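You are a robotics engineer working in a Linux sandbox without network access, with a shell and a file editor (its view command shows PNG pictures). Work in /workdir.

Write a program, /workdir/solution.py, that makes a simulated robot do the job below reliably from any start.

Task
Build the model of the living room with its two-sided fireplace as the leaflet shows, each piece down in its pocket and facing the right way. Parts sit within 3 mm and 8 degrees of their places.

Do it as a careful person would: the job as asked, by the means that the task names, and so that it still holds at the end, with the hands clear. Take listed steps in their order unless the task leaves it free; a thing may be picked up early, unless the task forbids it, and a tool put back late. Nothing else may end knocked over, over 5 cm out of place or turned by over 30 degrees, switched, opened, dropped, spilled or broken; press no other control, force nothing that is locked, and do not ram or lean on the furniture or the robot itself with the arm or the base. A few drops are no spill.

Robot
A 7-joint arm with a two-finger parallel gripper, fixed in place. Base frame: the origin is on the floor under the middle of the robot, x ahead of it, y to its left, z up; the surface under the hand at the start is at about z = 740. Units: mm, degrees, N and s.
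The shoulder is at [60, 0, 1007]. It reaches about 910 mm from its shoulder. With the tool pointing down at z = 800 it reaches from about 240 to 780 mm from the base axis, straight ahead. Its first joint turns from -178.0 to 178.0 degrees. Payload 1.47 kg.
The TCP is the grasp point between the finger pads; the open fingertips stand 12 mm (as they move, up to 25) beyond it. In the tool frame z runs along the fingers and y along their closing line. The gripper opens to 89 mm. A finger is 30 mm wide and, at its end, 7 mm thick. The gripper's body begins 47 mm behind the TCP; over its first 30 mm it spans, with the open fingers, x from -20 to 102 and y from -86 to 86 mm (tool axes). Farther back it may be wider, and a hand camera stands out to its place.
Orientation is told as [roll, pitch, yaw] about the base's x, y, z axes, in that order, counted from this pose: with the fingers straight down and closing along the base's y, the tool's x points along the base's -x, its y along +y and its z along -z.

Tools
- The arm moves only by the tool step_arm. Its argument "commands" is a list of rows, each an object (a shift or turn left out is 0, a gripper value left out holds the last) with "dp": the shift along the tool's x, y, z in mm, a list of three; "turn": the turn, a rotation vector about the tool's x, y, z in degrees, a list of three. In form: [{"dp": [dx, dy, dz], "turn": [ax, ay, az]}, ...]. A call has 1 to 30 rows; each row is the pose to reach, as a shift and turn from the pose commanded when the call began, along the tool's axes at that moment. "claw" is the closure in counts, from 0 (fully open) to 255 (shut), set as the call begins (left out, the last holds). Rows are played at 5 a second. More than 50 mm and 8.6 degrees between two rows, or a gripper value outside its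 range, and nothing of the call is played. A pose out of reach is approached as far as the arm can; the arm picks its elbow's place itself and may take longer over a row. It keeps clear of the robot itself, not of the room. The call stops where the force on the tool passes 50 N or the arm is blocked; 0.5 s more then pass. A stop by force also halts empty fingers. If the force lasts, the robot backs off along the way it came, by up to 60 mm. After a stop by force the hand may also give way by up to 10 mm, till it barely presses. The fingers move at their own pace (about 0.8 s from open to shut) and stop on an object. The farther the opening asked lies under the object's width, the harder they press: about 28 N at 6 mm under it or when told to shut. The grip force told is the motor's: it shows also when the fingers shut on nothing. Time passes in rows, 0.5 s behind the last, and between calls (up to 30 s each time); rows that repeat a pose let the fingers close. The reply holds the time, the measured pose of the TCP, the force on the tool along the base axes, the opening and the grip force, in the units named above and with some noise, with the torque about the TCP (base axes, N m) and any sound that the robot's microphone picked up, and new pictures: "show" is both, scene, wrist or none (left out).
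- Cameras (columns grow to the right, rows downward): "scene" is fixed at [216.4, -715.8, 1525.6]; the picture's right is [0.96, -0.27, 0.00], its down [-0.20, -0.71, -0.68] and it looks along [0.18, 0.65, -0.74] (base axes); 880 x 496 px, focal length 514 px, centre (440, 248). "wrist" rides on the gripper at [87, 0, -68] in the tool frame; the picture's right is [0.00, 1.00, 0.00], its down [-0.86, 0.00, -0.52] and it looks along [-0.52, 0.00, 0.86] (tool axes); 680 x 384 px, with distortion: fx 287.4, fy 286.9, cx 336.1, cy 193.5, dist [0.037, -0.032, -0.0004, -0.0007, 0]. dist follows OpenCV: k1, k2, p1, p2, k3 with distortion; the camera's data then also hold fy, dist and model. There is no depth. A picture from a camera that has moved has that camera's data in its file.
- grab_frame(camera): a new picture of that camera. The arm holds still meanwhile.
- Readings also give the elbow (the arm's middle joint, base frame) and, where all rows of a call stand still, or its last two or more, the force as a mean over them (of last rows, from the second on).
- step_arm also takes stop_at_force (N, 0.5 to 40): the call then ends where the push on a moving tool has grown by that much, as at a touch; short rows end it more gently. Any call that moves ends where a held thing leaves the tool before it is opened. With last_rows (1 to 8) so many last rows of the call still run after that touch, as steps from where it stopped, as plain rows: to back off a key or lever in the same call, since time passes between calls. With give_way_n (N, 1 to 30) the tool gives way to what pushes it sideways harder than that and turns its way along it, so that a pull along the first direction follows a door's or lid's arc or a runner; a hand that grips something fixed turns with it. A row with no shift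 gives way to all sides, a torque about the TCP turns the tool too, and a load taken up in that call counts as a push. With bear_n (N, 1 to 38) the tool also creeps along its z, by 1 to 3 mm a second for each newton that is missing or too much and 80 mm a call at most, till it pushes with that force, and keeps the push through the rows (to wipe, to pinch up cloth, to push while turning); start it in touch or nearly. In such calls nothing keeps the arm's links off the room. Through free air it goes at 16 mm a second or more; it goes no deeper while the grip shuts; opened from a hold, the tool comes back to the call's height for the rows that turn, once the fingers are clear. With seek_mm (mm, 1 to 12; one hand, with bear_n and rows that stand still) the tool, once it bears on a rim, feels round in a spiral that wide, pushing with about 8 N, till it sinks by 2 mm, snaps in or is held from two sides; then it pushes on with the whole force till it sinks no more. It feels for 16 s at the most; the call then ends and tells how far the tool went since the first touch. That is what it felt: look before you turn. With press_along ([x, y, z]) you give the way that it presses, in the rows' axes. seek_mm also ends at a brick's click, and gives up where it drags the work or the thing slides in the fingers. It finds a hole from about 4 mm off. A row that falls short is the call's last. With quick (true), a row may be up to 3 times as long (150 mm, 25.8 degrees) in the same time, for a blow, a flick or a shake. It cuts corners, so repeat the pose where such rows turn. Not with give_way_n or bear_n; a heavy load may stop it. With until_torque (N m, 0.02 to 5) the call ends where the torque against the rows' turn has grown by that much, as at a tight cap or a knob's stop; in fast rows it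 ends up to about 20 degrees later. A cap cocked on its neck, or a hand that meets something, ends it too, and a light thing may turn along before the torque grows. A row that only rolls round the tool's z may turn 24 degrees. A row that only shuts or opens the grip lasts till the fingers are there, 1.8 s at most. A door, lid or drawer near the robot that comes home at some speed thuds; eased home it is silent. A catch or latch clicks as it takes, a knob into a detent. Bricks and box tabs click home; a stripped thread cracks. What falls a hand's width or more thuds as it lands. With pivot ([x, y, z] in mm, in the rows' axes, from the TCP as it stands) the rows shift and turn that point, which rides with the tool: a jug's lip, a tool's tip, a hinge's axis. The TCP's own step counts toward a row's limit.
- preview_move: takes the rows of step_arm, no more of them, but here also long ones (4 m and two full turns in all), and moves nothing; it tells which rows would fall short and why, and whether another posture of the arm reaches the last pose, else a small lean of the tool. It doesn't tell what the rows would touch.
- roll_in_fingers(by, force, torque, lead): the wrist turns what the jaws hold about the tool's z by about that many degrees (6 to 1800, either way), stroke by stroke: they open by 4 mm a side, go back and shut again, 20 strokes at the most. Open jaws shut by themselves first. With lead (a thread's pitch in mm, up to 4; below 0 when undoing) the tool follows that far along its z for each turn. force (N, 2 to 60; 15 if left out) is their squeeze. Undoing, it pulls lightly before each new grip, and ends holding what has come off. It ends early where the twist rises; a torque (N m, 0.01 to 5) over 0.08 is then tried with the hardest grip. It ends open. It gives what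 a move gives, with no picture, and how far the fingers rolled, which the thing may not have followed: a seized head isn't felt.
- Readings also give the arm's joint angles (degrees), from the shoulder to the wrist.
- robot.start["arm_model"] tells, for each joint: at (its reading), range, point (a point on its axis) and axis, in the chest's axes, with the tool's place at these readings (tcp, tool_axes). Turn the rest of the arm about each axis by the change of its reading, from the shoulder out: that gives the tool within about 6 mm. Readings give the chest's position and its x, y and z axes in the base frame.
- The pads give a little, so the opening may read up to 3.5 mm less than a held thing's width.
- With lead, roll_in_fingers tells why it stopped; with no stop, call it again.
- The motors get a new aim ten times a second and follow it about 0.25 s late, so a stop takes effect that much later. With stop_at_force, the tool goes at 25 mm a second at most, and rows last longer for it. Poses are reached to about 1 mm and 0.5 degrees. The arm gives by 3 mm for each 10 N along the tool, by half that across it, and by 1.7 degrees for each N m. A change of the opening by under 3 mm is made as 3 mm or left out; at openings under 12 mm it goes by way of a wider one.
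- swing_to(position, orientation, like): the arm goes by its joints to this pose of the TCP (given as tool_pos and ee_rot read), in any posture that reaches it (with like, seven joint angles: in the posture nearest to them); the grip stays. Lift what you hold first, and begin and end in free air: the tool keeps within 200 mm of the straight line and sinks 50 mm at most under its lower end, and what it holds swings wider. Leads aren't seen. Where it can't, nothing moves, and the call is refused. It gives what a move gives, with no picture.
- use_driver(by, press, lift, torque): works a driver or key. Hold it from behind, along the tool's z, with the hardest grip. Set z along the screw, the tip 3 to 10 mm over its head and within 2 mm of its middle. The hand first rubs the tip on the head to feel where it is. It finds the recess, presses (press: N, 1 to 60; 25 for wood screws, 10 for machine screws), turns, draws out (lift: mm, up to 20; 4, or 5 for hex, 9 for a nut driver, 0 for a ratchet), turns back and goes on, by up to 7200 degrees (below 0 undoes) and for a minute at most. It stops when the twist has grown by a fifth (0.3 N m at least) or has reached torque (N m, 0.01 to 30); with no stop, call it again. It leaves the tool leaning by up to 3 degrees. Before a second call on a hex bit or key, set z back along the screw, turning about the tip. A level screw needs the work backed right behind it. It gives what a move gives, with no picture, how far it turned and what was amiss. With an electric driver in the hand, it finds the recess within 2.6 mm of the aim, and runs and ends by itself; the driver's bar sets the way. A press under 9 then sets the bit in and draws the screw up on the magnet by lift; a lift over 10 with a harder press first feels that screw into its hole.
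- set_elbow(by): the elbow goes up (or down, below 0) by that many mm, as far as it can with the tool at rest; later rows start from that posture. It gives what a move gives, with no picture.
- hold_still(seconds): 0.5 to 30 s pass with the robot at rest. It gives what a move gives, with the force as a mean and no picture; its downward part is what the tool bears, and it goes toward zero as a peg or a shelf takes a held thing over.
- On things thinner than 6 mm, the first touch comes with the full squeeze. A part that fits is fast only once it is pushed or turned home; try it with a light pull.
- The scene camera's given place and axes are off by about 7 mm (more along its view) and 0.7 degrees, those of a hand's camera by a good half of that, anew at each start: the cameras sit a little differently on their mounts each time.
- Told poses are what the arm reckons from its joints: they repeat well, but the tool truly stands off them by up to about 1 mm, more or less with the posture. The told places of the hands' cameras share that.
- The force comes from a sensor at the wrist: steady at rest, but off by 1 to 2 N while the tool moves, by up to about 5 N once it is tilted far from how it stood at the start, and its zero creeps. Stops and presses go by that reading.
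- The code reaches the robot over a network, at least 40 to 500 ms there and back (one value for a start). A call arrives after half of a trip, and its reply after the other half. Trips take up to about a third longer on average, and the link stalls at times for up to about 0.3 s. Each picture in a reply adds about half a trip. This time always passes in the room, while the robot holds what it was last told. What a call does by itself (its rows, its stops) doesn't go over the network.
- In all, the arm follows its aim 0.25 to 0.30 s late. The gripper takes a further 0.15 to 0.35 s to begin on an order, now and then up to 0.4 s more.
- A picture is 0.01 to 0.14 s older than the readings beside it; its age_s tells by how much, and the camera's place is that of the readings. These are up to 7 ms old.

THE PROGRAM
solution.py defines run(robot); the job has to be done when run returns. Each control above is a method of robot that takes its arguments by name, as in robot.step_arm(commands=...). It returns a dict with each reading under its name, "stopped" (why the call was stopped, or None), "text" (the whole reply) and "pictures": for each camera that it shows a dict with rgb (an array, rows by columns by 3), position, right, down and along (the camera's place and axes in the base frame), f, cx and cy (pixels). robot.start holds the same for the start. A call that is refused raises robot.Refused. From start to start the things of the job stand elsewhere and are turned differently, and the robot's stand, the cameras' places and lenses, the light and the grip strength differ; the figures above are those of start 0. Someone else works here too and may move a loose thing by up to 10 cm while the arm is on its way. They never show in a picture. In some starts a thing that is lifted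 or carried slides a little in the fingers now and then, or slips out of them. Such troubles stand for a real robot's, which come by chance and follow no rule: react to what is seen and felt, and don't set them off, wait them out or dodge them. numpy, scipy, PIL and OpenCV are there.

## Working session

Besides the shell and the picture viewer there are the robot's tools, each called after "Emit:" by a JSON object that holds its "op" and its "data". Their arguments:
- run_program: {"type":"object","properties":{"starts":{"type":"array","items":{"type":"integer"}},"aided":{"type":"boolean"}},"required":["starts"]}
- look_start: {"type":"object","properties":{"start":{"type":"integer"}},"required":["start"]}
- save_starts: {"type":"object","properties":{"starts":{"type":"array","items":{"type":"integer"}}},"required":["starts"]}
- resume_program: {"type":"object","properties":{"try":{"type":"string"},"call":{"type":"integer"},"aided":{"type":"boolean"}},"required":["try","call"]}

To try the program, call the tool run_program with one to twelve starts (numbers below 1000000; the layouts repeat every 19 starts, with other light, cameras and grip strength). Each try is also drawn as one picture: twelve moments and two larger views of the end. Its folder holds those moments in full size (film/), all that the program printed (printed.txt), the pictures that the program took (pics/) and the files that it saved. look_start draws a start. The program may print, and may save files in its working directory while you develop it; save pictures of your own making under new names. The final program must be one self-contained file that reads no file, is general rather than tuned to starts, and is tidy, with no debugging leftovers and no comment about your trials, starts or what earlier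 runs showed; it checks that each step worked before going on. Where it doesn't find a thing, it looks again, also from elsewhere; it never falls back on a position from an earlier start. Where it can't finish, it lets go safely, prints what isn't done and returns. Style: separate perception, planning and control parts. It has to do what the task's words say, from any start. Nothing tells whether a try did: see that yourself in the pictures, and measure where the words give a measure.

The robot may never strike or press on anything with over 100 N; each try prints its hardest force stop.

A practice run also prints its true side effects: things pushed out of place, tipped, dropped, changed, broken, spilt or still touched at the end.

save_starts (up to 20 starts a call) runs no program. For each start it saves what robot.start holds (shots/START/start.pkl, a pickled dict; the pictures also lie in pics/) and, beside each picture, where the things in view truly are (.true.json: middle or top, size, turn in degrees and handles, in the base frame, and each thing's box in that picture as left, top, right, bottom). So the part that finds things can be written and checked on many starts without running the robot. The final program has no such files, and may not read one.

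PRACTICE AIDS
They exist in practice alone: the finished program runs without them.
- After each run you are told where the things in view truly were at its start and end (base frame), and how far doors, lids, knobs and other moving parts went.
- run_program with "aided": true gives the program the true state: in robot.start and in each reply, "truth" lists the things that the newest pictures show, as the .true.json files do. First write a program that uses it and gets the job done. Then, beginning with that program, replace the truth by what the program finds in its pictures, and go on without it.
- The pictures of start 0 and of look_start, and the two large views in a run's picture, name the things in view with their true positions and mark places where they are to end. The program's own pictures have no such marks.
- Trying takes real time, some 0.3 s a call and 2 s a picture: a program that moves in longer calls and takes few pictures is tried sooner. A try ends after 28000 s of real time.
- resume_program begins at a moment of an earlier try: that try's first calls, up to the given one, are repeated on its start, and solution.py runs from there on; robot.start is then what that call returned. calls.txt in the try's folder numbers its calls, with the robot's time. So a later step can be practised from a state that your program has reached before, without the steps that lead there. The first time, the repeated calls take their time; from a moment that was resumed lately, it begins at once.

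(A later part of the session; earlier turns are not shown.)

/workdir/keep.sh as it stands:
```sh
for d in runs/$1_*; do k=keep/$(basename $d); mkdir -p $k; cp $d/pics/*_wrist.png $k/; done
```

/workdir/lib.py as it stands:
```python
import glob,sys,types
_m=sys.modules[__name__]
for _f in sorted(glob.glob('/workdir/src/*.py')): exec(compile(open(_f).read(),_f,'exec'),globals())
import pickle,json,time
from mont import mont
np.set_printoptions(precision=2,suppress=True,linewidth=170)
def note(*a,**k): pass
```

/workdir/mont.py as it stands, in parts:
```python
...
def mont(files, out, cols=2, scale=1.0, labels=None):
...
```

Emit:
{"op": "run_program", "data": {"starts": [311,312,313,314,315,316,317,318,319,321]}}

```text
start 311: the program ran to its end; ended at 986 s after 321 calls; force stops 0; side effects: none; picture: runs/029_start311/film.png
truly, at the start (base frame, mm): model hearth middle [127.0, 595.0, 753.0], turned 53.0 degrees; model log fire middle [52.0, 556.0, 760.0], turned 90.0 degrees; model firebox middle [564.0, 262.0, 776.0], turned 76.0 degrees; model mantel middle [508.0, 188.0, 750.0], turned 52.0 degrees; model chimney middle [705.0, 228.0, 768.0], turned 54.0 degrees; model sofa corner middle [-71.0, 548.0, 766.0], turned -36.0 degrees; model sofa seat middle [-13.0, 500.0, 766.0], turned -42.0 degrees; model sofa seat middle [94.0, 516.0, 766.0], turned -43.0 degrees; model coffee table middle [37.0, 667.0, 757.0], turned 47.0 degrees; model media unit middle [101.0, 714.0, 758.0], turned -37.0 degrees; model television middle [678.0, 167.0, 767.0], turned 74.0 degrees; model ottoman middle [46.0, 454.0, 758.0], turned -39.0 degrees; model ottoman middle [474.0, 119.0, 758.0], turned -69.0 degrees; model armchair middle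 [-22.0, 609.0, 771.0], turned -34.0 degrees; model armchair middle [561.0, 45.0, 771.0], turned 45.0 degrees; model pedestal table middle [575.0, 134.0, 765.0], turned -39.0 degrees
truly, at the end (base frame, mm): model hearth middle [336.0, 385.0, 763.0], turned -39.0 degrees; model log fire middle [336.0, 385.0, 782.0], turned -39.0 degrees; model firebox middle [336.0, 385.0, 798.0], turned 141.0 degrees; model mantel middle [336.0, 385.0, 818.0], turned 141.0 degrees; model chimney middle [336.0, 385.0, 846.0], turned 140.0 degrees; model sofa corner middle [152.0, 415.0, 776.0], turned -39.0 degrees; model sofa seat middle [188.0, 386.0, 776.0], turned -39.0 degrees; model sofa seat middle [181.0, 451.0, 776.0], turned -129.0 degrees; model coffee table middle [259.0, 433.0, 767.0], turned 141.0 degrees; model media unit middle [302.0, 539.0, 768.0], turned -39.0 degrees; model television middle [303.0, 539.0, 799.0], turned -39.0 degrees; model ottoman middle [408.0, 382.0, 768.0], turned -104.0 degrees; model ottoman middle [332.0, 287.0, 768.0], turned 104.0 degrees; model armchair middle [374.0, 252.0, 781.0], turned 51.0 degrees; model armchair middle [451.0, 347.0, 781.0], turned 52.0 degrees; model pedestal table middle [409.0, 303.0, 775.0], turned -4.0 degrees
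The model is built.

start 312: the program ran to its end; ended at 1194 s after 415 calls; force stops 0; side effects: none; picture: runs/029_start312/film.png
truly, at the start (base frame, mm): model hearth middle [494.0, 144.0, 753.0], turned -1.0 degrees; model log fire middle [436.0, 173.0, 760.0], turned 166.0 degrees; model firebox middle [439.0, -405.0, 776.0], turned -134.0 degrees; model mantel middle [349.0, -410.0, 750.0], turned 173.0 degrees; model chimney middle [481.0, -541.0, 768.0], turned -6.0 degrees; model sofa corner middle [342.0, 278.0, 766.0], turned -90.0 degrees; model sofa seat middle [335.0, 203.0, 766.0], turned -96.0 degrees; model sofa seat middle [411.0, 125.0, 766.0], turned -97.0 degrees; model coffee table middle [497.0, 238.0, 757.0], turned 30.0 degrees; model media unit middle [576.0, 234.0, 758.0], turned -91.0 degrees; model television middle [425.0, -512.0, 767.0], turned 70.0 degrees; model ottoman middle [333.0, 128.0, 758.0], turned -93.0 degrees; model ottoman middle [269.0, -431.0, 758.0], turned 122.0 degrees; model armchair middle [420.0, 273.0, 771.0], turned -88.0 degrees; model armchair middle [262.0, -572.0, 771.0], turned 169.0 degrees; model pedestal table middle [258.0, -506.0, 765.0], turned -74.0 degrees
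truly, at the end (base frame, mm): model hearth middle [441.0, -163.0, 763.0], turned -95.0 degrees; model log fire middle [441.0, -163.0, 782.0], turned 85.0 degrees; model firebox middle [441.0, -163.0, 798.0], turned -95.0 degrees; model mantel middle [440.0, -163.0, 818.0], turned -96.0 degrees; model chimney middle [441.0, -163.0, 846.0], turned 84.0 degrees; model sofa corner middle [363.0, 8.0, 776.0], turned -95.0 degrees; model sofa seat middle [359.0, -39.0, 776.0], turned -96.0 degrees; model sofa seat middle [411.0, 3.0, 776.0], turned 174.0 degrees; model coffee table middle [438.0, -71.0, 767.0], turned 85.0 degrees; model media unit middle [550.0, -50.0, 768.0], turned 85.0 degrees; model television middle [550.0, -49.0, 799.0], turned -96.0 degrees; model ottoman middle [356.0, -212.0, 768.0], turned 94.0 degrees; model armchair middle [472.0, -279.0, 781.0], turned -5.0 degrees; model armchair middle [351.0, -268.0, 781.0], turned -6.0 degrees; model pedestal table middle [413.0, -267.0, 775.0], turned -56.0 degrees; model vase middle [413.0, -267.0, 805.0], turned 32.0 degrees
mantel: the piece is not where it was; looking again
mantel: the piece slipped in the fingers or out of them; looking again
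seat: the piece slipped in the fingers or out of them; looking again
coffee table: the piece slipped in the fingers or out of them; looking again
armchair: the piece slipped in the fingers or out of them; looking again
The model is built.

start 313: the program ran to its end; ended at 1008 s after 321 calls; force stops 0; side effects: none; picture: runs/029_start313/film.png
truly, at the start (base frame, mm): model hearth middle [219.0, 544.0, 753.0], turned 52.0 degrees; model log fire middle [101.0, 524.0, 760.0], turned -177.0 degrees; model firebox middle [596.0, 147.0, 776.0], turned 41.0 degrees; model mantel middle [540.0, 90.0, 750.0], turned 45.0 degrees; model chimney middle [741.0, 106.0, 768.0], turned 47.0 degrees; model sofa corner middle [20.0, 501.0, 766.0], turned -37.0 degrees; model sofa seat middle [76.0, 452.0, 766.0], turned -43.0 degrees; model sofa seat middle [184.0, 465.0, 766.0], turned -44.0 degrees; model coffee table middle [155.0, 629.0, 757.0], turned -128.0 degrees; model media unit middle [195.0, 663.0, 758.0], turned -38.0 degrees; model television middle [743.0, 16.0, 762.0], turned 49.0 degrees; model ottoman middle [147.0, 387.0, 758.0], turned 92.0 degrees; model ottoman middle [462.0, 53.0, 758.0], turned -79.0 degrees; model armchair middle [130.0, 576.0, 771.0], turned -43.0 degrees; model armchair middle [577.0, -59.0, 771.0], turned 38.0 degrees; model pedestal table middle [625.0, -13.0, 765.0], turned -86.0 degrees
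truly, at the end (base frame, mm): model hearth middle [413.0, 293.0, 763.0], turned -46.0 degrees; model log fire middle [414.0, 293.0, 782.0], turned 134.0 degrees; model firebox middle [414.0, 293.0, 798.0], turned -46.0 degrees; model mantel middle [414.0, 293.0, 818.0], turned 135.0 degrees; model chimney middle [414.0, 293.0, 846.0], turned -45.0 degrees; model sofa corner middle [232.0, 345.0, 776.0], turned -46.0 degrees; model sofa seat middle [264.0, 312.0, 776.0], turned -46.0 degrees; model sofa seat middle [266.0, 378.0, 776.0], turned -136.0 degrees; model coffee table middle [340.0, 350.0, 767.0], turned -46.0 degrees; model media unit middle [397.0, 450.0, 768.0], turned -46.0 degrees; model television middle [398.0, 450.0, 799.0], turned -45.0 degrees; model ottoman middle [396.0, 197.0, 768.0], turned 141.0 degrees; model ottoman middle [482.0, 282.0, 768.0], turned -50.0 degrees; model armchair middle [433.0, 156.0, 781.0], turned 44.0 degrees; model armchair middle [521.0, 241.0, 781.0], turned 45.0 degrees; model pedestal table middle [474.0, 203.0, 775.0], turned -51.0 degrees
The model is built.

start 314: the program ran to its end; ended at 1301 s after 427 calls; force stops 0; side effects: none; picture: runs/029_start314/film.png
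truly, at the start (base frame, mm): model hearth middle [176.0, 583.0, 753.0], turned 46.0 degrees; model log fire middle [94.0, 577.0, 760.0], turned 20.0 degrees; model firebox middle [550.0, 188.0, 776.0], turned 39.0 degrees; model mantel middle [495.0, 143.0, 750.0], turned -1.0 degrees; model chimney middle [693.0, 142.0, 768.0], turned 45.0 degrees; model sofa corner middle [-26.0, 563.0, 766.0], turned -43.0 degrees; model sofa seat middle [25.0, 508.0, 766.0], turned -49.0 degrees; model sofa seat middle [154.0, 517.0, 766.0], turned 135.0 degrees; model coffee table middle [97.0, 666.0, 757.0], turned 40.0 degrees; model media unit middle [166.0, 704.0, 758.0], turned -44.0 degrees; model television middle [629.0, 101.0, 767.0], turned -52.0 degrees; model ottoman middle [90.0, 476.0, 758.0], turned 75.0 degrees; model ottoman middle [424.0, 91.0, 758.0], turned -48.0 degrees; model armchair middle [31.0, 617.0, 771.0], turned -41.0 degrees; model armchair middle [508.0, 0.0, 771.0], turned -97.0 degrees; model pedestal table middle [550.0, 69.0, 765.0], turned -48.0 degrees
truly, at the end (base frame, mm): model hearth middle [371.0, 341.0, 763.0], turned -48.0 degrees; model log fire middle [371.0, 341.0, 782.0], turned -47.0 degrees; model firebox middle [371.0, 341.0, 798.0], turned 133.0 degrees; model mantel middle [371.0, 341.0, 818.0], turned 133.0 degrees; model chimney middle [372.0, 340.0, 846.0], turned 133.0 degrees; model sofa corner middle [193.0, 399.0, 776.0], turned -48.0 degrees; model sofa seat middle [228.0, 431.0, 776.0], turned -138.0 degrees; model sofa seat middle [225.0, 364.0, 776.0], turned -47.0 degrees; model coffee table middle [301.0, 400.0, 767.0], turned 132.0 degrees; model media unit middle [362.0, 497.0, 768.0], turned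 -48.0 degrees; model television middle [362.0, 497.0, 799.0], turned -48.0 degrees; model ottoman middle [441.0, 326.0, 768.0], turned -8.0 degrees; model ottoman middle [350.0, 244.0, 768.0], turned 69.0 degrees; model armchair middle [387.0, 203.0, 781.0], turned 42.0 degrees; model armchair middle [478.0, 285.0, 781.0], turned 42.0 degrees; model pedestal table middle [429.0, 249.0, 775.0], turned -32.0 degrees
window: the piece does not seem to sit in its place; looking again
window: the fingers did not close on the piece; looking again
window: the fingers did not close on the piece; looking again
window: the fingers did not close on the piece; looking again
window: another piece has been moved; looking again
The model is built.

start 315: the program ran to its end; ended at 988 s after 354 calls; force stops 0; side effects: none; picture: runs/029_start315/film.png
truly, at the start (base frame, mm): model hearth middle [480.0, 317.0, 753.0], turned -90.0 degrees; model log fire middle [472.0, 452.0, 755.0], turned 91.0 degrees; model firebox middle [425.0, -445.0, 774.0], turned 23.0 degrees; model mantel middle [433.0, -264.0, 750.0], turned 4.0 degrees; model chimney middle [592.0, -399.0, 768.0], turned -72.0 degrees; model sofa corner middle [321.0, 386.0, 766.0], turned -84.0 degrees; model sofa seat middle [323.0, 311.0, 766.0], turned -90.0 degrees; model sofa seat middle [395.0, 238.0, 766.0], turned 125.0 degrees; model coffee table middle [481.0, 384.0, 757.0], turned -1.0 degrees; model media unit middle [558.0, 368.0, 758.0], turned -85.0 degrees; model television middle [527.0, -328.0, 767.0], turned 1.0 degrees; model ottoman middle [329.0, 236.0, 758.0], turned -87.0 degrees; model ottoman middle [335.0, -246.0, 758.0], turned 98.0 degrees; model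 armchair middle [399.0, 390.0, 771.0], turned -82.0 degrees; model armchair middle [362.0, -400.0, 771.0], turned -3.0 degrees; model pedestal table middle [457.0, -363.0, 765.0], turned -14.0 degrees
truly, at the end (base frame, mm): model hearth middle [470.0, -27.0, 763.0], turned 93.0 degrees; model log fire middle [470.0, -27.0, 782.0], turned -87.0 degrees; model firebox middle [471.0, -28.0, 798.0], turned -87.0 degrees; model mantel middle [470.0, -28.0, 818.0], turned -87.0 degrees; model chimney middle [471.0, -28.0, 846.0], turned -86.0 degrees; model sofa corner middle [369.0, 131.0, 776.0], turned -87.0 degrees; model sofa seat middle [416.0, 133.0, 776.0], turned -178.0 degrees; model sofa seat middle [372.0, 84.0, 776.0], turned -87.0 degrees; model coffee table middle [453.0, 63.0, 767.0], turned 93.0 degrees; model media unit middle [562.0, 101.0, 768.0], turned -87.0 degrees; model television middle [562.0, 100.0, 799.0], turned -87.0 degrees; model ottoman middle [516.0, -82.0, 768.0], turned 141.0 degrees; model ottoman middle [393.0, -88.0, 768.0], turned -19.0 degrees; model armchair middle [397.0, -144.0, 781.0], turned 3.0 degrees; model armchair middle [518.0, -138.0, 781.0], turned 4.0 degrees; model pedestal table middle [457.0, -135.0, 775.0], turned 4.0 degrees
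mantel: the piece slipped in the fingers or out of them; looking again
mantel: the piece is not where it was; looking again
The model is built.

start 316: the program ran to its end; ended at 1062 s after 384 calls; force stops 0; side effects: none; picture: runs/029_start316/film.png
truly, at the start (base frame, mm): model hearth middle [503.0, 298.0, 753.0], turned 1.0 degrees; model log fire middle [423.0, 327.0, 760.0], turned 94.0 degrees; model firebox middle [493.0, -246.0, 776.0], turned 177.0 degrees; model mantel middle [412.0, -261.0, 750.0], turned 30.0 degrees; model chimney middle [547.0, -364.0, 768.0], turned 1.0 degrees; model sofa corner middle [344.0, 424.0, 766.0], turned -88.0 degrees; model sofa seat middle [341.0, 349.0, 766.0], turned -94.0 degrees; model sofa seat middle [421.0, 275.0, 766.0], turned -95.0 degrees; model coffee table middle [504.0, 413.0, 757.0], turned -5.0 degrees; model media unit middle [580.0, 392.0, 758.0], turned -89.0 degrees; model television middle [530.0, -429.0, 762.0], turned 164.0 degrees; model ottoman middle [360.0, 265.0, 758.0], turned 145.0 degrees; model ottoman middle [430.0, -377.0, 758.0], turned -139.0 degrees; model armchair middle [419.0, 406.0, 771.0], turned 116.0 degrees; model armchair middle [335.0, -339.0, 771.0], turned -22.0 degrees; model pedestal table middle [491.0, -329.0, 765.0], turned -153.0 degrees
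truly, at the end (base frame, mm): model hearth middle [452.0, 2.0, 763.0], turned -92.0 degrees; model log fire middle [452.0, 2.0, 782.0], turned 88.0 degrees; model firebox middle [452.0, 2.0, 798.0], turned -91.0 degrees; model mantel middle [452.0, 2.0, 818.0], turned 89.0 degrees; model chimney middle [452.0, 2.0, 846.0], turned 89.0 degrees; model sofa corner middle [363.0, 167.0, 776.0], turned -92.0 degrees; model sofa seat middle [410.0, 166.0, 776.0], turned 178.0 degrees; model sofa seat middle [361.0, 119.0, 776.0], turned -92.0 degrees; model coffee table middle [442.0, 93.0, 767.0], turned 89.0 degrees; model media unit middle [553.0, 122.0, 768.0], turned -91.0 degrees; model television middle [553.0, 122.0, 799.0], turned -92.0 degrees; model ottoman middle [370.0, -54.0, 768.0], turned 168.0 degrees; model armchair middle [490.0, -113.0, 781.0], turned -2.0 degrees; model armchair middle [369.0, -109.0, 781.0], turned -2.0 degrees; model pedestal table middle [430.0, -105.0, 775.0], turned -127.0 degrees; model vase middle [431.0, -105.0, 805.0], turned 35.0 degrees
hearth: the piece slipped in the fingers or out of them; looking again
chimney: the piece slipped in the fingers or out of them; looking again
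media unit: the fingers met something; looking again
The model is built.

start 317: the program ran to its end; ended at 1098 s after 343 calls; force stops 0; side effects: none; picture: runs/029_start317/film.png
truly, at the start (base frame, mm): model hearth middle [188.0, 614.0, 753.0], turned 48.0 degrees; model log fire middle [95.0, 589.0, 760.0], turned -40.0 degrees; model firebox middle [583.0, 256.0, 776.0], turned 126.0 degrees; model mantel middle [533.0, 190.0, 750.0], turned 41.0 degrees; model chimney middle [744.0, 234.0, 768.0], turned 51.0 degrees; model sofa corner middle [-13.0, 585.0, 766.0], turned -41.0 degrees; model sofa seat middle [39.0, 532.0, 766.0], turned -47.0 degrees; model sofa seat middle [148.0, 538.0, 766.0], turned -48.0 degrees; model coffee table middle [105.0, 693.0, 757.0], turned 42.0 degrees; model media unit middle [172.0, 734.0, 758.0], turned -42.0 degrees; model television middle [697.0, 206.0, 767.0], turned -67.0 degrees; model ottoman middle [115.0, 469.0, 758.0], turned -135.0 degrees; model ottoman middle [644.0, 79.0, 758.0], turned 146.0 degrees; model armchair middle [28.0, 625.0, 771.0], turned 45.0 degrees; model armchair middle [590.0, 59.0, 771.0], turned 42.0 degrees; model pedestal table middle [609.0, 148.0, 765.0], turned -42.0 degrees
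truly, at the end (base frame, mm): model hearth middle [408.0, 405.0, 763.0], turned -40.0 degrees; model log fire middle [408.0, 405.0, 782.0], turned -40.0 degrees; model firebox middle [408.0, 405.0, 798.0], turned 139.0 degrees; model mantel middle [408.0, 405.0, 818.0], turned 139.0 degrees; model chimney middle [407.0, 405.0, 846.0], turned 139.0 degrees; model sofa corner middle [224.0, 440.0, 776.0], turned -41.0 degrees; model sofa seat middle [259.0, 410.0, 776.0], turned -41.0 degrees; model sofa seat middle [254.0, 476.0, 776.0], turned -131.0 degrees; model coffee table middle [330.0, 455.0, 767.0], turned 139.0 degrees; model media unit middle [379.0, 560.0, 768.0], turned -41.0 degrees; model television middle [378.0, 560.0, 799.0], turned -41.0 degrees; model ottoman middle [400.0, 307.0, 768.0], turned 92.0 degrees; model armchair middle [521.0, 364.0, 781.0], turned 50.0 degrees; model armchair middle [441.0, 271.0, 781.0], turned 50.0 degrees; model pedestal table middle [477.0, 321.0, 775.0], turned -5.0 degrees; model vase middle [477.0, 321.0, 805.0], turned -18.0 degrees
television: the piece does not seem to sit in its place; looking again
ottoman: the piece is not where it was; looking again
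The model is built.

start 318: the program ran to its end; ended at 1047 s after 355 calls; force stops 0; side effects: none; picture: runs/029_start318/film.png
truly, at the start (base frame, mm): model hearth middle [512.0, 173.0, 753.0], turned -3.0 degrees; model log fire middle [450.0, 224.0, 760.0], turned -144.0 degrees; model firebox middle [467.0, -353.0, 776.0], turned -8.0 degrees; model mantel middle [387.0, -348.0, 750.0], turned -4.0 degrees; model chimney middle [470.0, -481.0, 768.0], turned 160.0 degrees; model sofa corner middle [363.0, 311.0, 766.0], turned -92.0 degrees; model sofa seat middle [577.0, 309.0, 766.0], turned -91.0 degrees; model sofa seat middle [436.0, 173.0, 766.0], turned -179.0 degrees; model coffee table middle [514.0, 262.0, 757.0], turned 3.0 degrees; model media unit middle [596.0, 219.0, 758.0], turned 109.0 degrees; model television middle [507.0, -553.0, 762.0], turned -20.0 degrees; model ottoman middle [377.0, 155.0, 758.0], turned -92.0 degrees; model ottoman middle [289.0, -329.0, 758.0], turned -82.0 degrees; model armchair middle [441.0, 305.0, 771.0], turned -90.0 degrees; model armchair middle [298.0, -473.0, 771.0], turned -11.0 degrees; model pedestal table middle [380.0, -479.0, 765.0], turned -151.0 degrees
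truly, at the end (base frame, mm): model hearth middle [456.0, -118.0, 763.0], turned -95.0 degrees; model log fire middle [456.0, -118.0, 782.0], turned -95.0 degrees; model firebox middle [456.0, -119.0, 798.0], turned -95.0 degrees; model mantel middle [456.0, -119.0, 818.0], turned 85.0 degrees; model chimney middle [456.0, -119.0, 846.0], turned -95.0 degrees; model sofa corner middle [377.0, 52.0, 776.0], turned -95.0 degrees; model sofa seat middle [373.0, 6.0, 776.0], turned -95.0 degrees; model sofa seat middle [424.0, 48.0, 776.0], turned 175.0 degrees; model coffee table middle [452.0, -26.0, 767.0], turned 85.0 degrees; model media unit middle [564.0, -3.0, 768.0], turned 85.0 degrees; model television middle [564.0, -3.0, 799.0], turned -95.0 degrees; model ottoman middle [372.0, -168.0, 768.0], turned 149.0 degrees; model ottoman middle [493.0, -178.0, 768.0], turned -148.0 degrees; model armchair middle [367.0, -224.0, 781.0], turned -5.0 degrees; model armchair middle [488.0, -234.0, 781.0], turned -5.0 degrees; model pedestal table middle [428.0, -223.0, 775.0], turned -100.0 degrees
hearth: the fingers met something; looking again
hearth: the piece slipped in the fingers or out of them; looking again
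The model is built.

start 319: the program ran to its end; ended at 868 s after 320 calls; force stops 0; side effects: none; picture: runs/029_start319/film.png
truly, at the start (base frame, mm): model hearth middle [291.0, 515.0, 753.0], turned 45.0 degrees; model log fire middle [217.0, 522.0, 760.0], turned -147.0 degrees; model firebox middle [652.0, 130.0, 776.0], turned 40.0 degrees; model mantel middle [576.0, 52.0, 750.0], turned 49.0 degrees; model chimney middle [796.0, 87.0, 768.0], turned 46.0 degrees; model sofa corner middle [89.0, 496.0, 766.0], turned -44.0 degrees; model sofa seat middle [161.0, 400.0, 766.0], turned -119.0 degrees; model sofa seat middle [228.0, 444.0, 766.0], turned -172.0 degrees; model coffee table middle [338.0, 569.0, 757.0], turned -45.0 degrees; model media unit middle [225.0, 621.0, 758.0], turned 24.0 degrees; model television middle [730.0, 61.0, 767.0], turned -179.0 degrees; model ottoman middle [191.0, 356.0, 758.0], turned -138.0 degrees; model ottoman middle [650.0, -142.0, 753.0], turned 12.0 degrees; model armchair middle [147.0, 533.0, 771.0], turned -90.0 degrees; model armchair middle [612.0, -31.0, 771.0], turned -87.0 degrees; model pedestal table middle [495.0, 33.0, 765.0], turned -85.0 degrees
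truly, at the end (base frame, mm): model hearth middle [471.0, 278.0, 763.0], turned -47.0 degrees; model log fire middle [471.0, 278.0, 782.0], turned 133.0 degrees; model firebox middle [471.0, 278.0, 798.0], turned -47.0 degrees; model mantel middle [470.0, 278.0, 818.0], turned 133.0 degrees; model chimney middle [471.0, 278.0, 846.0], turned -47.0 degrees; model sofa corner middle [291.0, 334.0, 776.0], turned -46.0 degrees; model sofa seat middle [324.0, 300.0, 776.0], turned -47.0 degrees; model sofa seat middle [325.0, 366.0, 776.0], turned -137.0 degrees; model coffee table middle [399.0, 337.0, 767.0], turned -47.0 degrees; model media unit middle [457.0, 436.0, 768.0], turned 133.0 degrees; model television middle [457.0, 436.0, 799.0], turned -47.0 degrees; model ottoman middle [451.0, 183.0, 768.0], turned -82.0 degrees; model armchair middle [579.0, 225.0, 781.0], turned 43.0 degrees; model armchair middle [490.0, 142.0, 781.0], turned 43.0 degrees; model pedestal table middle [530.0, 188.0, 775.0], turned -32.0 degrees; model vase middle [531.0, 188.0, 805.0], turned 117.0 degrees
The model is built.

start 321: the program ran to its end; ended at 1084 s after 345 calls; force stops 0; side effects: none; picture: runs/029_start321/film.png
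truly, at the start (base frame, mm): model hearth middle [487.0, 172.0, 753.0], turned 6.0 degrees; model log fire middle [380.0, 207.0, 760.0], turned 173.0 degrees; model firebox middle [537.0, -311.0, 774.0], turned 4.0 degrees; model mantel middle [418.0, -352.0, 750.0], turned 178.0 degrees; model chimney middle [602.0, -480.0, 768.0], turned 7.0 degrees; model sofa corner middle [320.0, 286.0, 766.0], turned -83.0 degrees; model sofa seat middle [318.0, 179.0, 766.0], turned -158.0 degrees; model sofa seat middle [407.0, 142.0, 766.0], turned -90.0 degrees; model coffee table middle [480.0, 286.0, 757.0], turned 0.0 degrees; model media unit middle [557.0, 271.0, 758.0], turned -84.0 degrees; model television middle [524.0, -427.0, 767.0], turned -145.0 degrees; model ottoman middle [326.0, 115.0, 758.0], turned -20.0 degrees; model ottoman middle [351.0, -376.0, 758.0], turned -152.0 degrees; model armchair middle [420.0, 293.0, 771.0], turned 33.0 degrees; model armchair middle [386.0, -482.0, 771.0], turned -26.0 degrees; model pedestal table middle [400.0, -564.0, 760.0], turned 4.0 degrees
truly, at the end (base frame, mm): model hearth middle [474.0, -125.0, 763.0], turned -86.0 degrees; model log fire middle [474.0, -126.0, 782.0], turned 94.0 degrees; model firebox middle [474.0, -125.0, 798.0], turned -86.0 degrees; model mantel middle [474.0, -125.0, 818.0], turned -86.0 degrees; model chimney middle [474.0, -126.0, 846.0], turned 94.0 degrees; model sofa corner middle [370.0, 32.0, 776.0], turned -86.0 degrees; model sofa seat middle [373.0, -14.0, 776.0], turned -86.0 degrees; model sofa seat middle [418.0, 35.0, 776.0], turned -176.0 degrees; model coffee table middle [457.0, -34.0, 767.0], turned 94.0 degrees; model media unit middle [564.0, 4.0, 768.0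], turned 94.0 degrees; model television middle [564.0, 5.0, 799.0], turned -86.0 degrees; model ottoman middle [398.0, -187.0, 768.0], turned -132.0 degrees; model ottoman middle [519.0, -178.0, 768.0], turned -122.0 degrees; model armchair middle [402.0, -243.0, 781.0], turned 3.0 degrees; model armchair middle [523.0, -235.0, 781.0], turned 3.0 degrees; model pedestal table middle [462.0, -233.0, 775.0], turned 30.0 degrees
The model is built.
```

```bash
cd /workdir; md5sum solution.py final_candidate.py; sh keep.sh 029; ls runs/029_start314 runs/029_start314/film; ls runs/029_start314/pics | wc -l; ls keep | tail -12; cat runs/029_start314/printed.txt; sed -n 255,345p runs/029_start314/calls.txt | cut -c1-200
```

```text
9349ba90e0a25ec2b974bb2ae585ca82  solution.py
9349ba90e0a25ec2b974bb2ae585ca82  final_candidate.py
runs/029_start314:
calls.txt
film
film.png
pics
printed.txt
solution.py

runs/029_start314/film:
00_0s.png
01_50s.png
02_78s.png
03_156s.png
04_218s.png
05_307s.png
06_388s.png
07_540s.png
08_745s.png
09_993s.png
10_1114s.png
11_1301s.png
428
028_start309
028_start310
029_start311
029_start312
029_start313
029_start314
029_start315
029_start316
029_start317
029_start318
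029_start319
029_start321
window: the piece does not seem to sit in its place; looking again
window: the fingers did not close on the piece; looking again
window: the fingers did not close on the piece; looking again
window: the fingers did not close on the piece; looking again
window: another piece has been moved; looking again
The model is built.
255 729.2 s step_arm
256 730.6 s step_arm
257 731.6 s step_arm
258 732.7 s step_arm
259 736.0 s step_arm
260 737.8 s step_arm
261 741.0 s step_arm
262 745.5 s step_arm
263 746.6 s step_arm
264 750.3 s step_arm
265 752.0 s step_arm
266 753.8 s step_arm
267 755.7 s step_arm
268 761.8 s step_arm
269 764.3 s step_arm
270 767.6 s step_arm
271 769.4 s step_arm
272 772.6 s step_arm
273 777.7 s step_arm
274 778.8 s step_arm
275 782.4 s step_arm
276 784.1 s step_arm
277 786.1 s step_arm
278 788.0 s step_arm
279 791.5 s step_arm
280 793.1 s step_arm
281 795.1 s step_arm
282 800.0 s step_arm
283 801.8 s step_arm
284 805.1 s step_arm
285 806.4 s step_arm
286 809.8 s step_arm
287 814.8 s step_arm
288 818.3 s step_arm
289 822.2 s step_arm
290 825.0 s step_arm
291 828.5 s step_arm
292 832.0 s step_arm
293 835.3 s step_arm
294 862.3 s step_arm
295 863.4 s step_arm
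296 864.5 s step_arm
297 865.5 s step_arm
298 869.1 s step_arm
299 871.1 s step_arm
300 873.2 s step_arm
301 874.5 s step_arm
302 875.6 s step_arm
303 877.6 s step_arm
304 881.0 s step_arm
305 885.6 s step_arm
306 889.0 s step_arm
307 892.5 s step_arm
308 895.2 s step_arm
309 899.1 s step_arm
310 902.4 s step_arm
311 905.4 s step_arm
312 927.7 s step_arm
313 928.8 s step_arm
314 932.4 s step_arm
315 934.3 s step_arm
316 936.1 s step_arm
317 937.4 s step_arm
318 938.5 s step_arm
319 940.5 s step_arm
320 943.9 s step_arm
321 947.9 s step_arm
322 951.4 s step_arm
323 954.9 s step_arm
324 958.2 s step_arm
325 961.0 s step_arm
326 964.9 s step_arm
327 968.4 s step_arm
328 993.4 s step_arm
329 994.5 s step_arm
330 995.5 s step_arm
331 996.6 s step_arm
332 1000.2 s step_arm
333 1002.1 s step_arm
334 1003.9 s step_arm
335 1005.2 s step_arm
336 1006.3 s step_arm
337 1008.1 s step_arm
338 1011.5 s step_arm
339 1016.1 s step_arm
340 1019.2 s step_arm
341 1023.4 s step_arm
342 1026.1 s step_arm
343 1029.6 s step_arm
344 1033.1 s step_arm
345 1036.4 s step_arm
```

View /workdir/runs/029_start314/film.png

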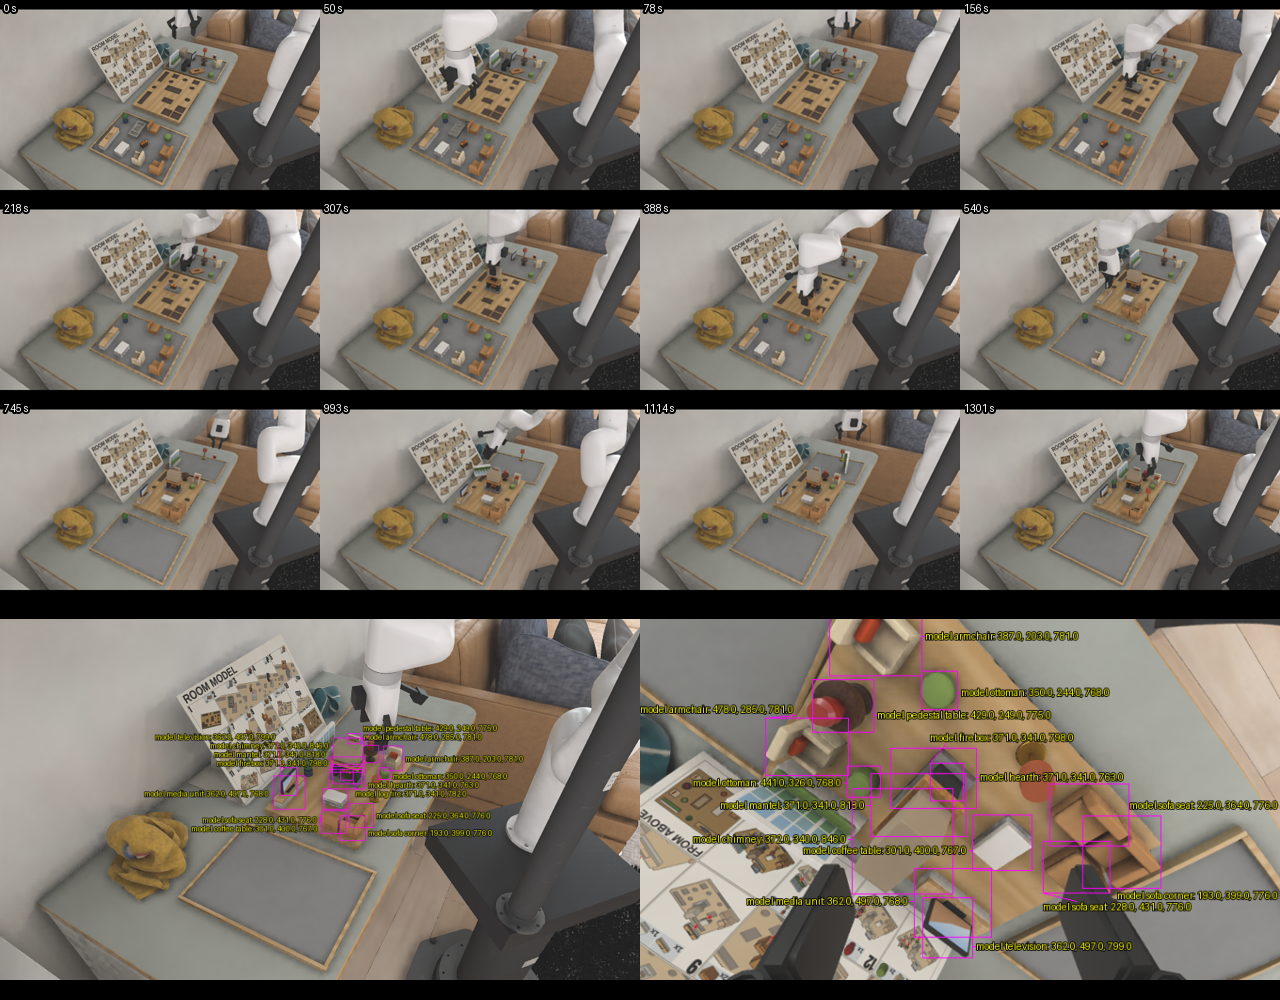

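```bash
cd /workdir && ls runs/029_start314/pics | sed -n '1,6p;230,300p' | tr '\n' ' '; echo; cat runs/029_start314/pics/$(ls runs/029_start314/pics | grep json | sed -n 120p); echo; cat show.py; cat mont.py; cat endview.py
```

```text
000_scene.json 000_scene.png 000_wrist.json 000_wrist.png 003_wrist.json 003_wrist.png 286_wrist.png 290_wrist.json 290_wrist.png 292_wrist.json 292_wrist.png 293_wrist.json 293_wrist.png 295_wrist.json 295_wrist.png 297_wrist.json 297_wrist.png 298_wrist.json 298_wrist.png 304_wrist.json 304_wrist.png 305_wrist.json 305_wrist.png 308_wrist.json 308_wrist.png 310_wrist.json 310_wrist.png 312_wrist.json 312_wrist.png 313_wrist.json 313_wrist.png 316_wrist.json 316_wrist.png 317_wrist.json 317_wrist.png 319_wrist.json 319_wrist.png 321_wrist.json 321_wrist.png 324_wrist.json 324_wrist.png 326_wrist.json 326_wrist.png 329_wrist.json 329_wrist.png 332_wrist.json 332_wrist.png 333_wrist.json 333_wrist.png 334_wrist.json 334_wrist.png 335_wrist.json 335_wrist.png 336_wrist.json 336_wrist.png 338_wrist.json 338_wrist.png 339_wrist.json 339_wrist.png 340_wrist.json 340_wrist.png 344_wrist.json 344_wrist.png 346_wrist.json 346_wrist.png 352_wrist.json 352_wrist.png 353_wrist.json 353_wrist.png 354_wrist.json 354_wrist.png 355_wrist.json 355_wrist.png 356_wrist.json 356_wrist.png 357_wrist.json 357_wrist.png 
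{"position": [508.6, 284.3, 896.0], "right": [0.406, -0.9138, 0.0064], "down": [-0.7845, -0.345, 0.5152], "along": [-0.4687, -0.2141, -0.857], "f": 287.4, "cx": 336.1, "cy": 193.5, "fy": 286.9, "dist": [0.037, -0.032, -0.0004, -0.0007, 0], "model": "radial", "age_s": 0.109}
from lib import *
import sys
def load(run): 
    d=glob.glob(f'/workdir/runs/{run}*')[0];return (d,*pickle.load(open(d+'/log.pkl','rb')))
def fmt(v):
    if isinstance(v,np.ndarray): return str(v.round(2)) if v.ndim==1 else None
    if isinstance(v,(float,np.floating)): return f'{v:.2f}'
    if isinstance(v,tuple): return ' '.join(map(fmt,v))
    if isinstance(v,list) and (len(v)>7 or v and isinstance(v[0],tuple)): return None
    if isinstance(v,list) and v and isinstance(v[0],np.ndarray): return None
    return str(v)
def rview(d,LOG,CALLS,call):
    cal=[e for e in LOG if e['what']=='cal'][0];r=dict(CALLS[call-1][2]);p=dict(r['pictures']['wrist'])
    p['rgb']=cv2.imread(sorted(glob.glob(d+'/pics/*_wrist.png') or glob.glob(d.replace('/runs/','/keep/')+'/*_wrist.png'),key=lambda f:int(f.split('/')[-1].split('_')[0]))[sum('wrist' in c[2]['pictures'] for c in CALLS[:call])])[...,::-1];r['pictures']={'wrist':p}
    return View(r,mount=cal['mount'],gain=cal['gain'])
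def draw(v,bodies,s=1.4):
    im=cv2.resize(np.clip(v.image,0,255)[...,::-1].astype(np.uint8),None,fx=s,fy=s,interpolation=cv2.INTER_CUBIC)
    for b in bodies:
        cs=visible_contours(v,b.shape,b.pose,[o for o in bodies if o is not b])
        for q in (v.project(apply(b.pose,cs.point))+.5)*s: cv2.circle(im,(int(q[0]),int(q[1])),0,(0,255,0),1)
    return im
def ev(LOG,what,call): return [e for e in LOG if e['what']==what and e['call']<=call][-1]
if __name__=='__main__':
    d,LOG,CALLS,st=load(sys.argv[1]);a,b=(int(x) for x in sys.argv[2:4]);only=sys.argv[4:]
    for e in LOG:
        if a<=e['call']<=b and (not only or e['what'] in only): print(e['call'],e['what'],' '.join(f'{k}={fmt(v)}' for k,v in e.items() if k not in('what','call') and fmt(v)))
import sys, cv2, numpy as np
def mont(files, out, cols=2, scale=1.0, labels=None):
    ims=[cv2.imread(f) if isinstance(f,str) else f for f in files]
    h=max(i.shape[0] for i in ims); w=max(i.shape[1] for i in ims)
    rows=(len(ims)+cols-1)//cols
    M=np.zeros((rows*h,cols*w,3),np.uint8)
    for k,i in enumerate(ims):
        i=i.copy()
        cv2.putText(i,str(labels[k] if labels else k),(3,16),0,0.55,(0,0,255),2)
        M[k//cols*h:k//cols*h+i.shape[0],k%cols*w:k%cols*w+i.shape[1]]=i
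    if scale!=1: M=cv2.resize(M,None,fx=scale,fy=scale,interpolation=cv2.INTER_CUBIC if scale>1 else cv2.INTER_AREA)
    cv2.imwrite(out,M)
from show import *
ims=[];lab=[]
for run in sys.argv[1:]:
    d,LOG,CALLS,st=load(run);table=ev(LOG,'stock',9999)['table']
    cs=[c for c in range(len(CALLS),0,-1) if 'wrist' in CALLS[c-1][2]['pictures']][:7]
    vs=[rview(d,LOG,CALLS,c) for c in cs]
    v=min(vs,key=lambda v:apply(inverse(table),v.eye)[1])
    g=apply(table,lattice(np.arange(-200,200,.66),np.arange(220,-150,-.66),[20])).reshape(607,-1,3).transpose(1,0,2)
    ims.append(np.clip(sample(v.image,v.project(g)),0,255)[...,::-1].astype(np.uint8));lab.append(run)
mont(ims,'v/a.png',3,.8,lab)
```

```bash
cd /workdir && cat > pm.py <<'E'
import sys,glob
from mont import mont
r,a,b=sys.argv[1],int(sys.argv[2]),int(sys.argv[3])
fs=[f for f in sorted(glob.glob(f'keep/{r}/*_wrist.png')) if a<=int(f.split('/')[-1][:3])<=b]
mont(fs[:12],'v/a.png',3,.75,[f.split('/')[-1][:3] for f in fs]);print(len(fs))
E
python3 pm.py 029_start314 262 298; sed -n 1,4p runs/029_start314/calls.txt
```

```text
18
1 2.8 s step_arm
2 3.8 s set_elbow
3 8.5 s step_arm
4 12.1 s step_arm
```

View /workdir/v/a.png

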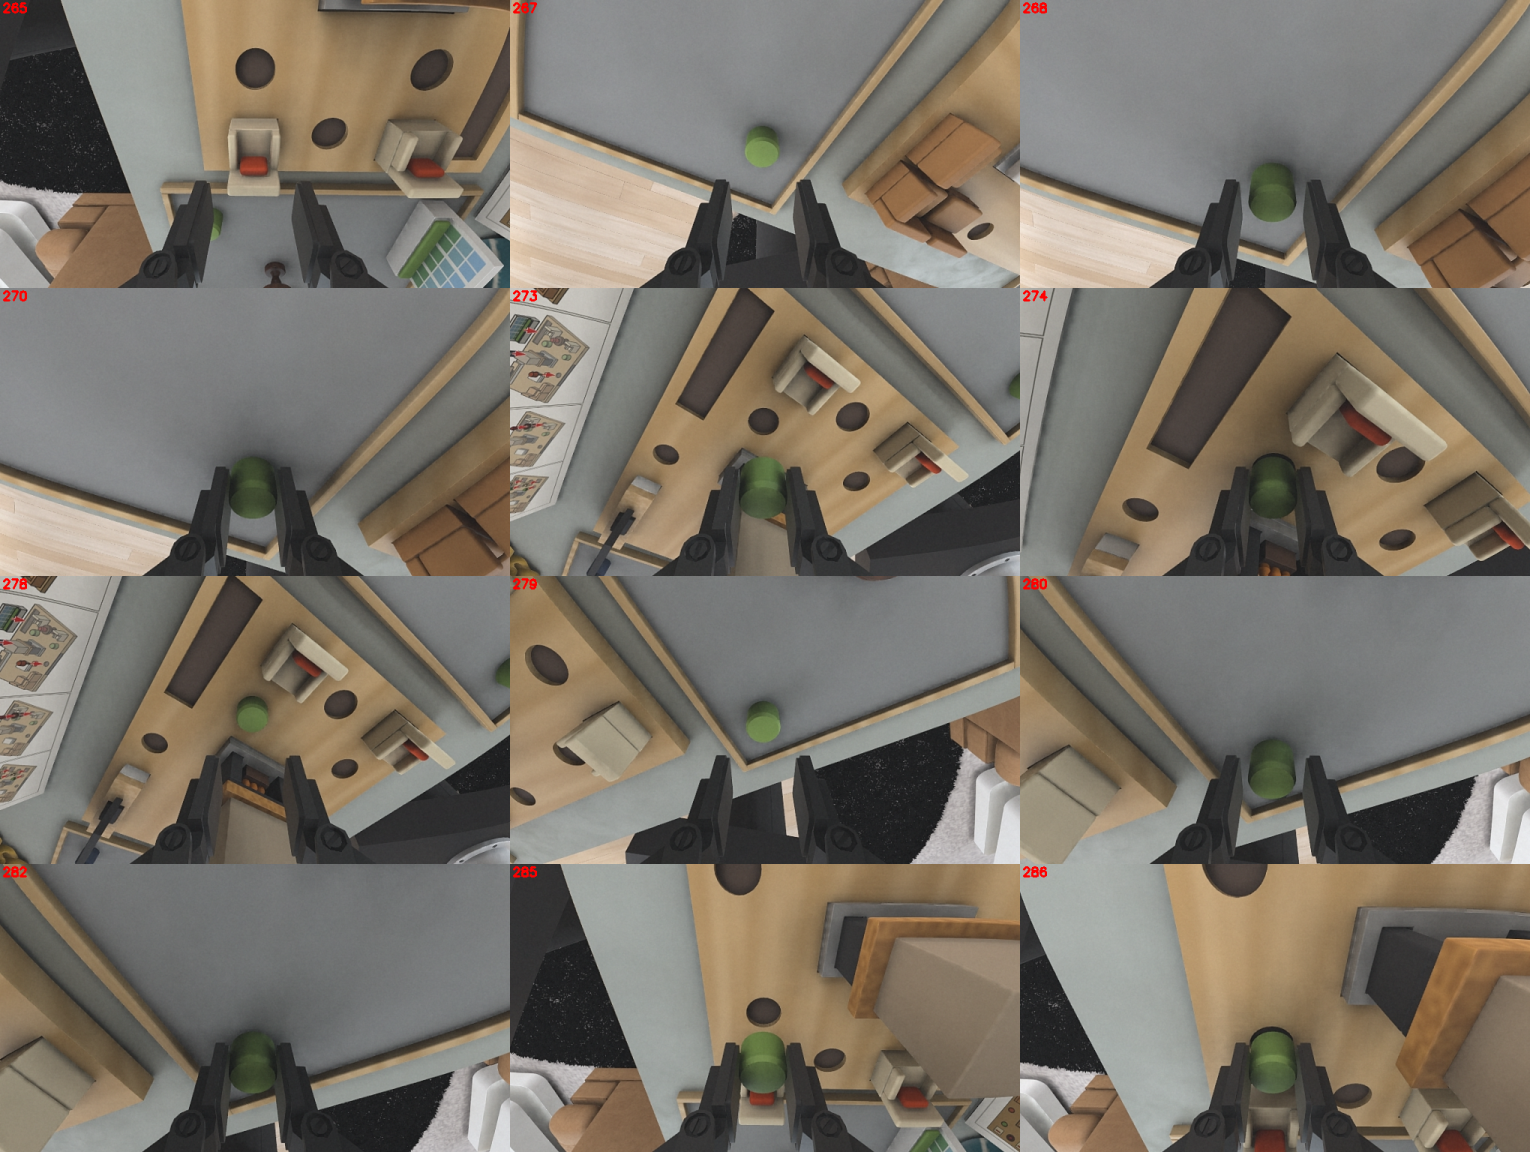

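```bash
cd /workdir && python3 pm.py 029_start314 317 346
```

```text
16
```

View /workdir/v/a.png

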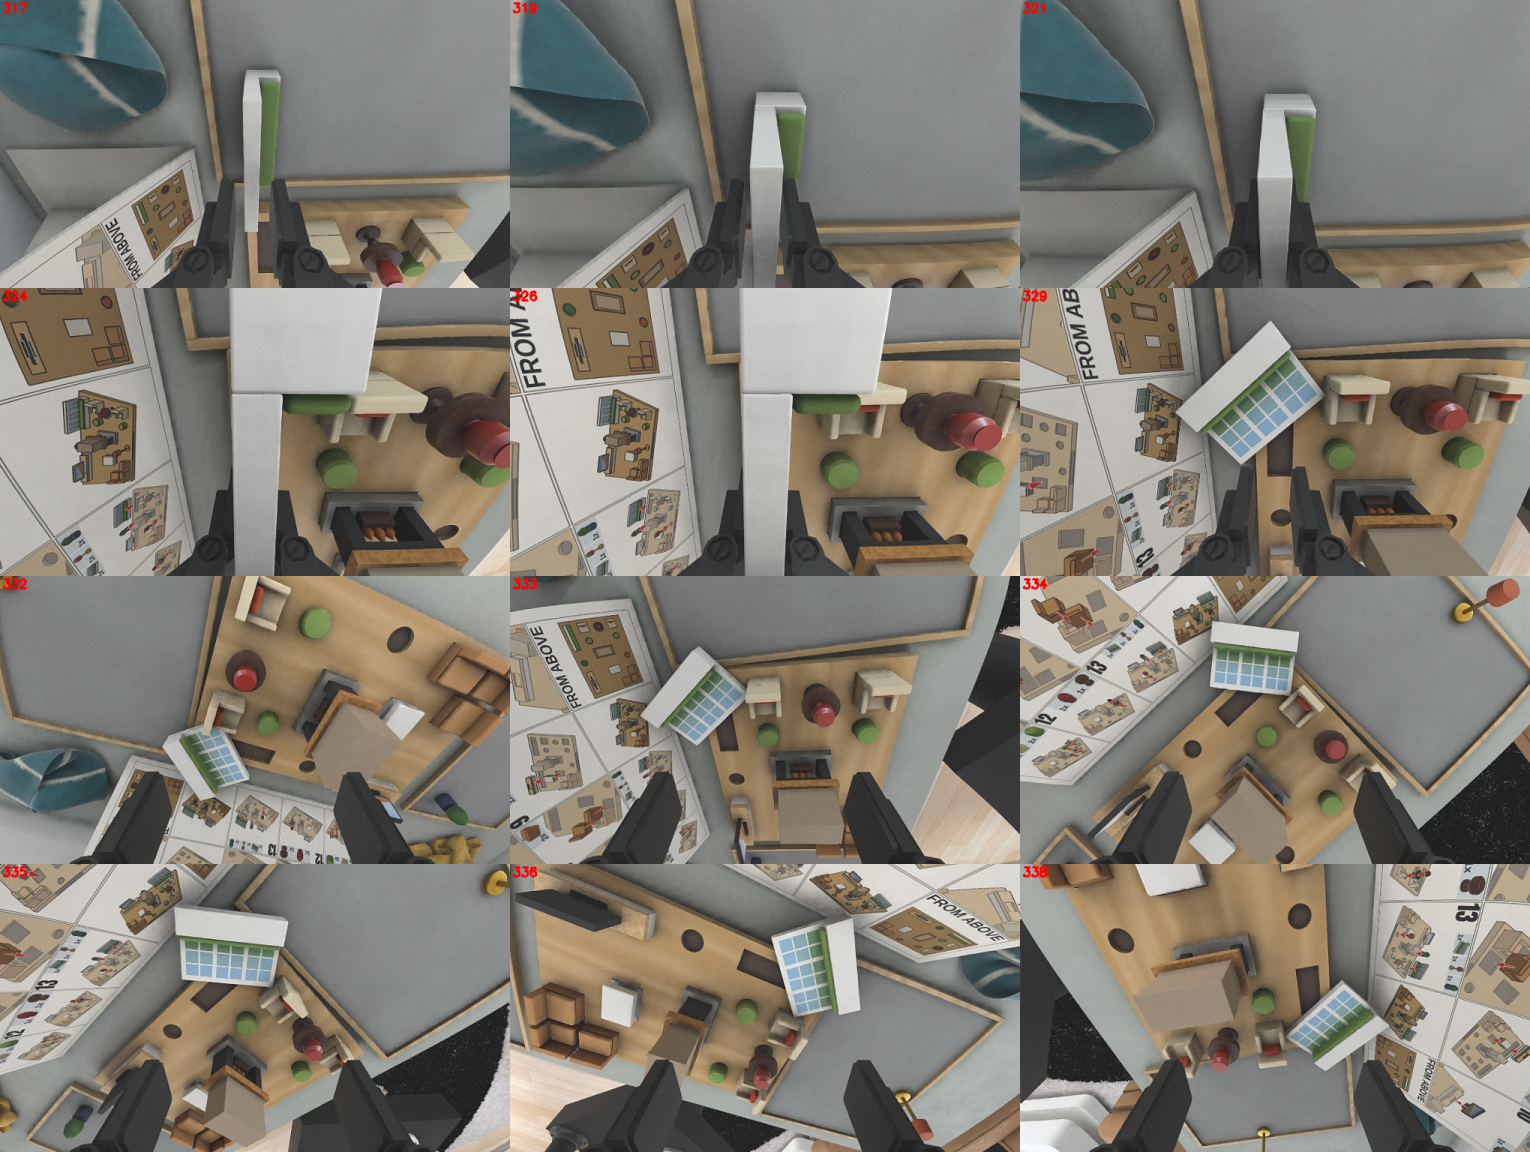

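```bash
cd /workdir; awk '{d=$2-p; p=$2; if(d>7) print $0, d}' runs/029_start317/calls.txt; ls keep/029_start317 | tail -2; ls keep/029_start314 | tail -2; python3 pm.py 029_start317 196 232
```

```text
31 143.0 s set_elbow 31.5
207 664.6 s step_arm 8.4
247 801.6 s step_arm 10.5
393_wrist.png
394_wrist.png
479_wrist.png
480_wrist.png
15
```

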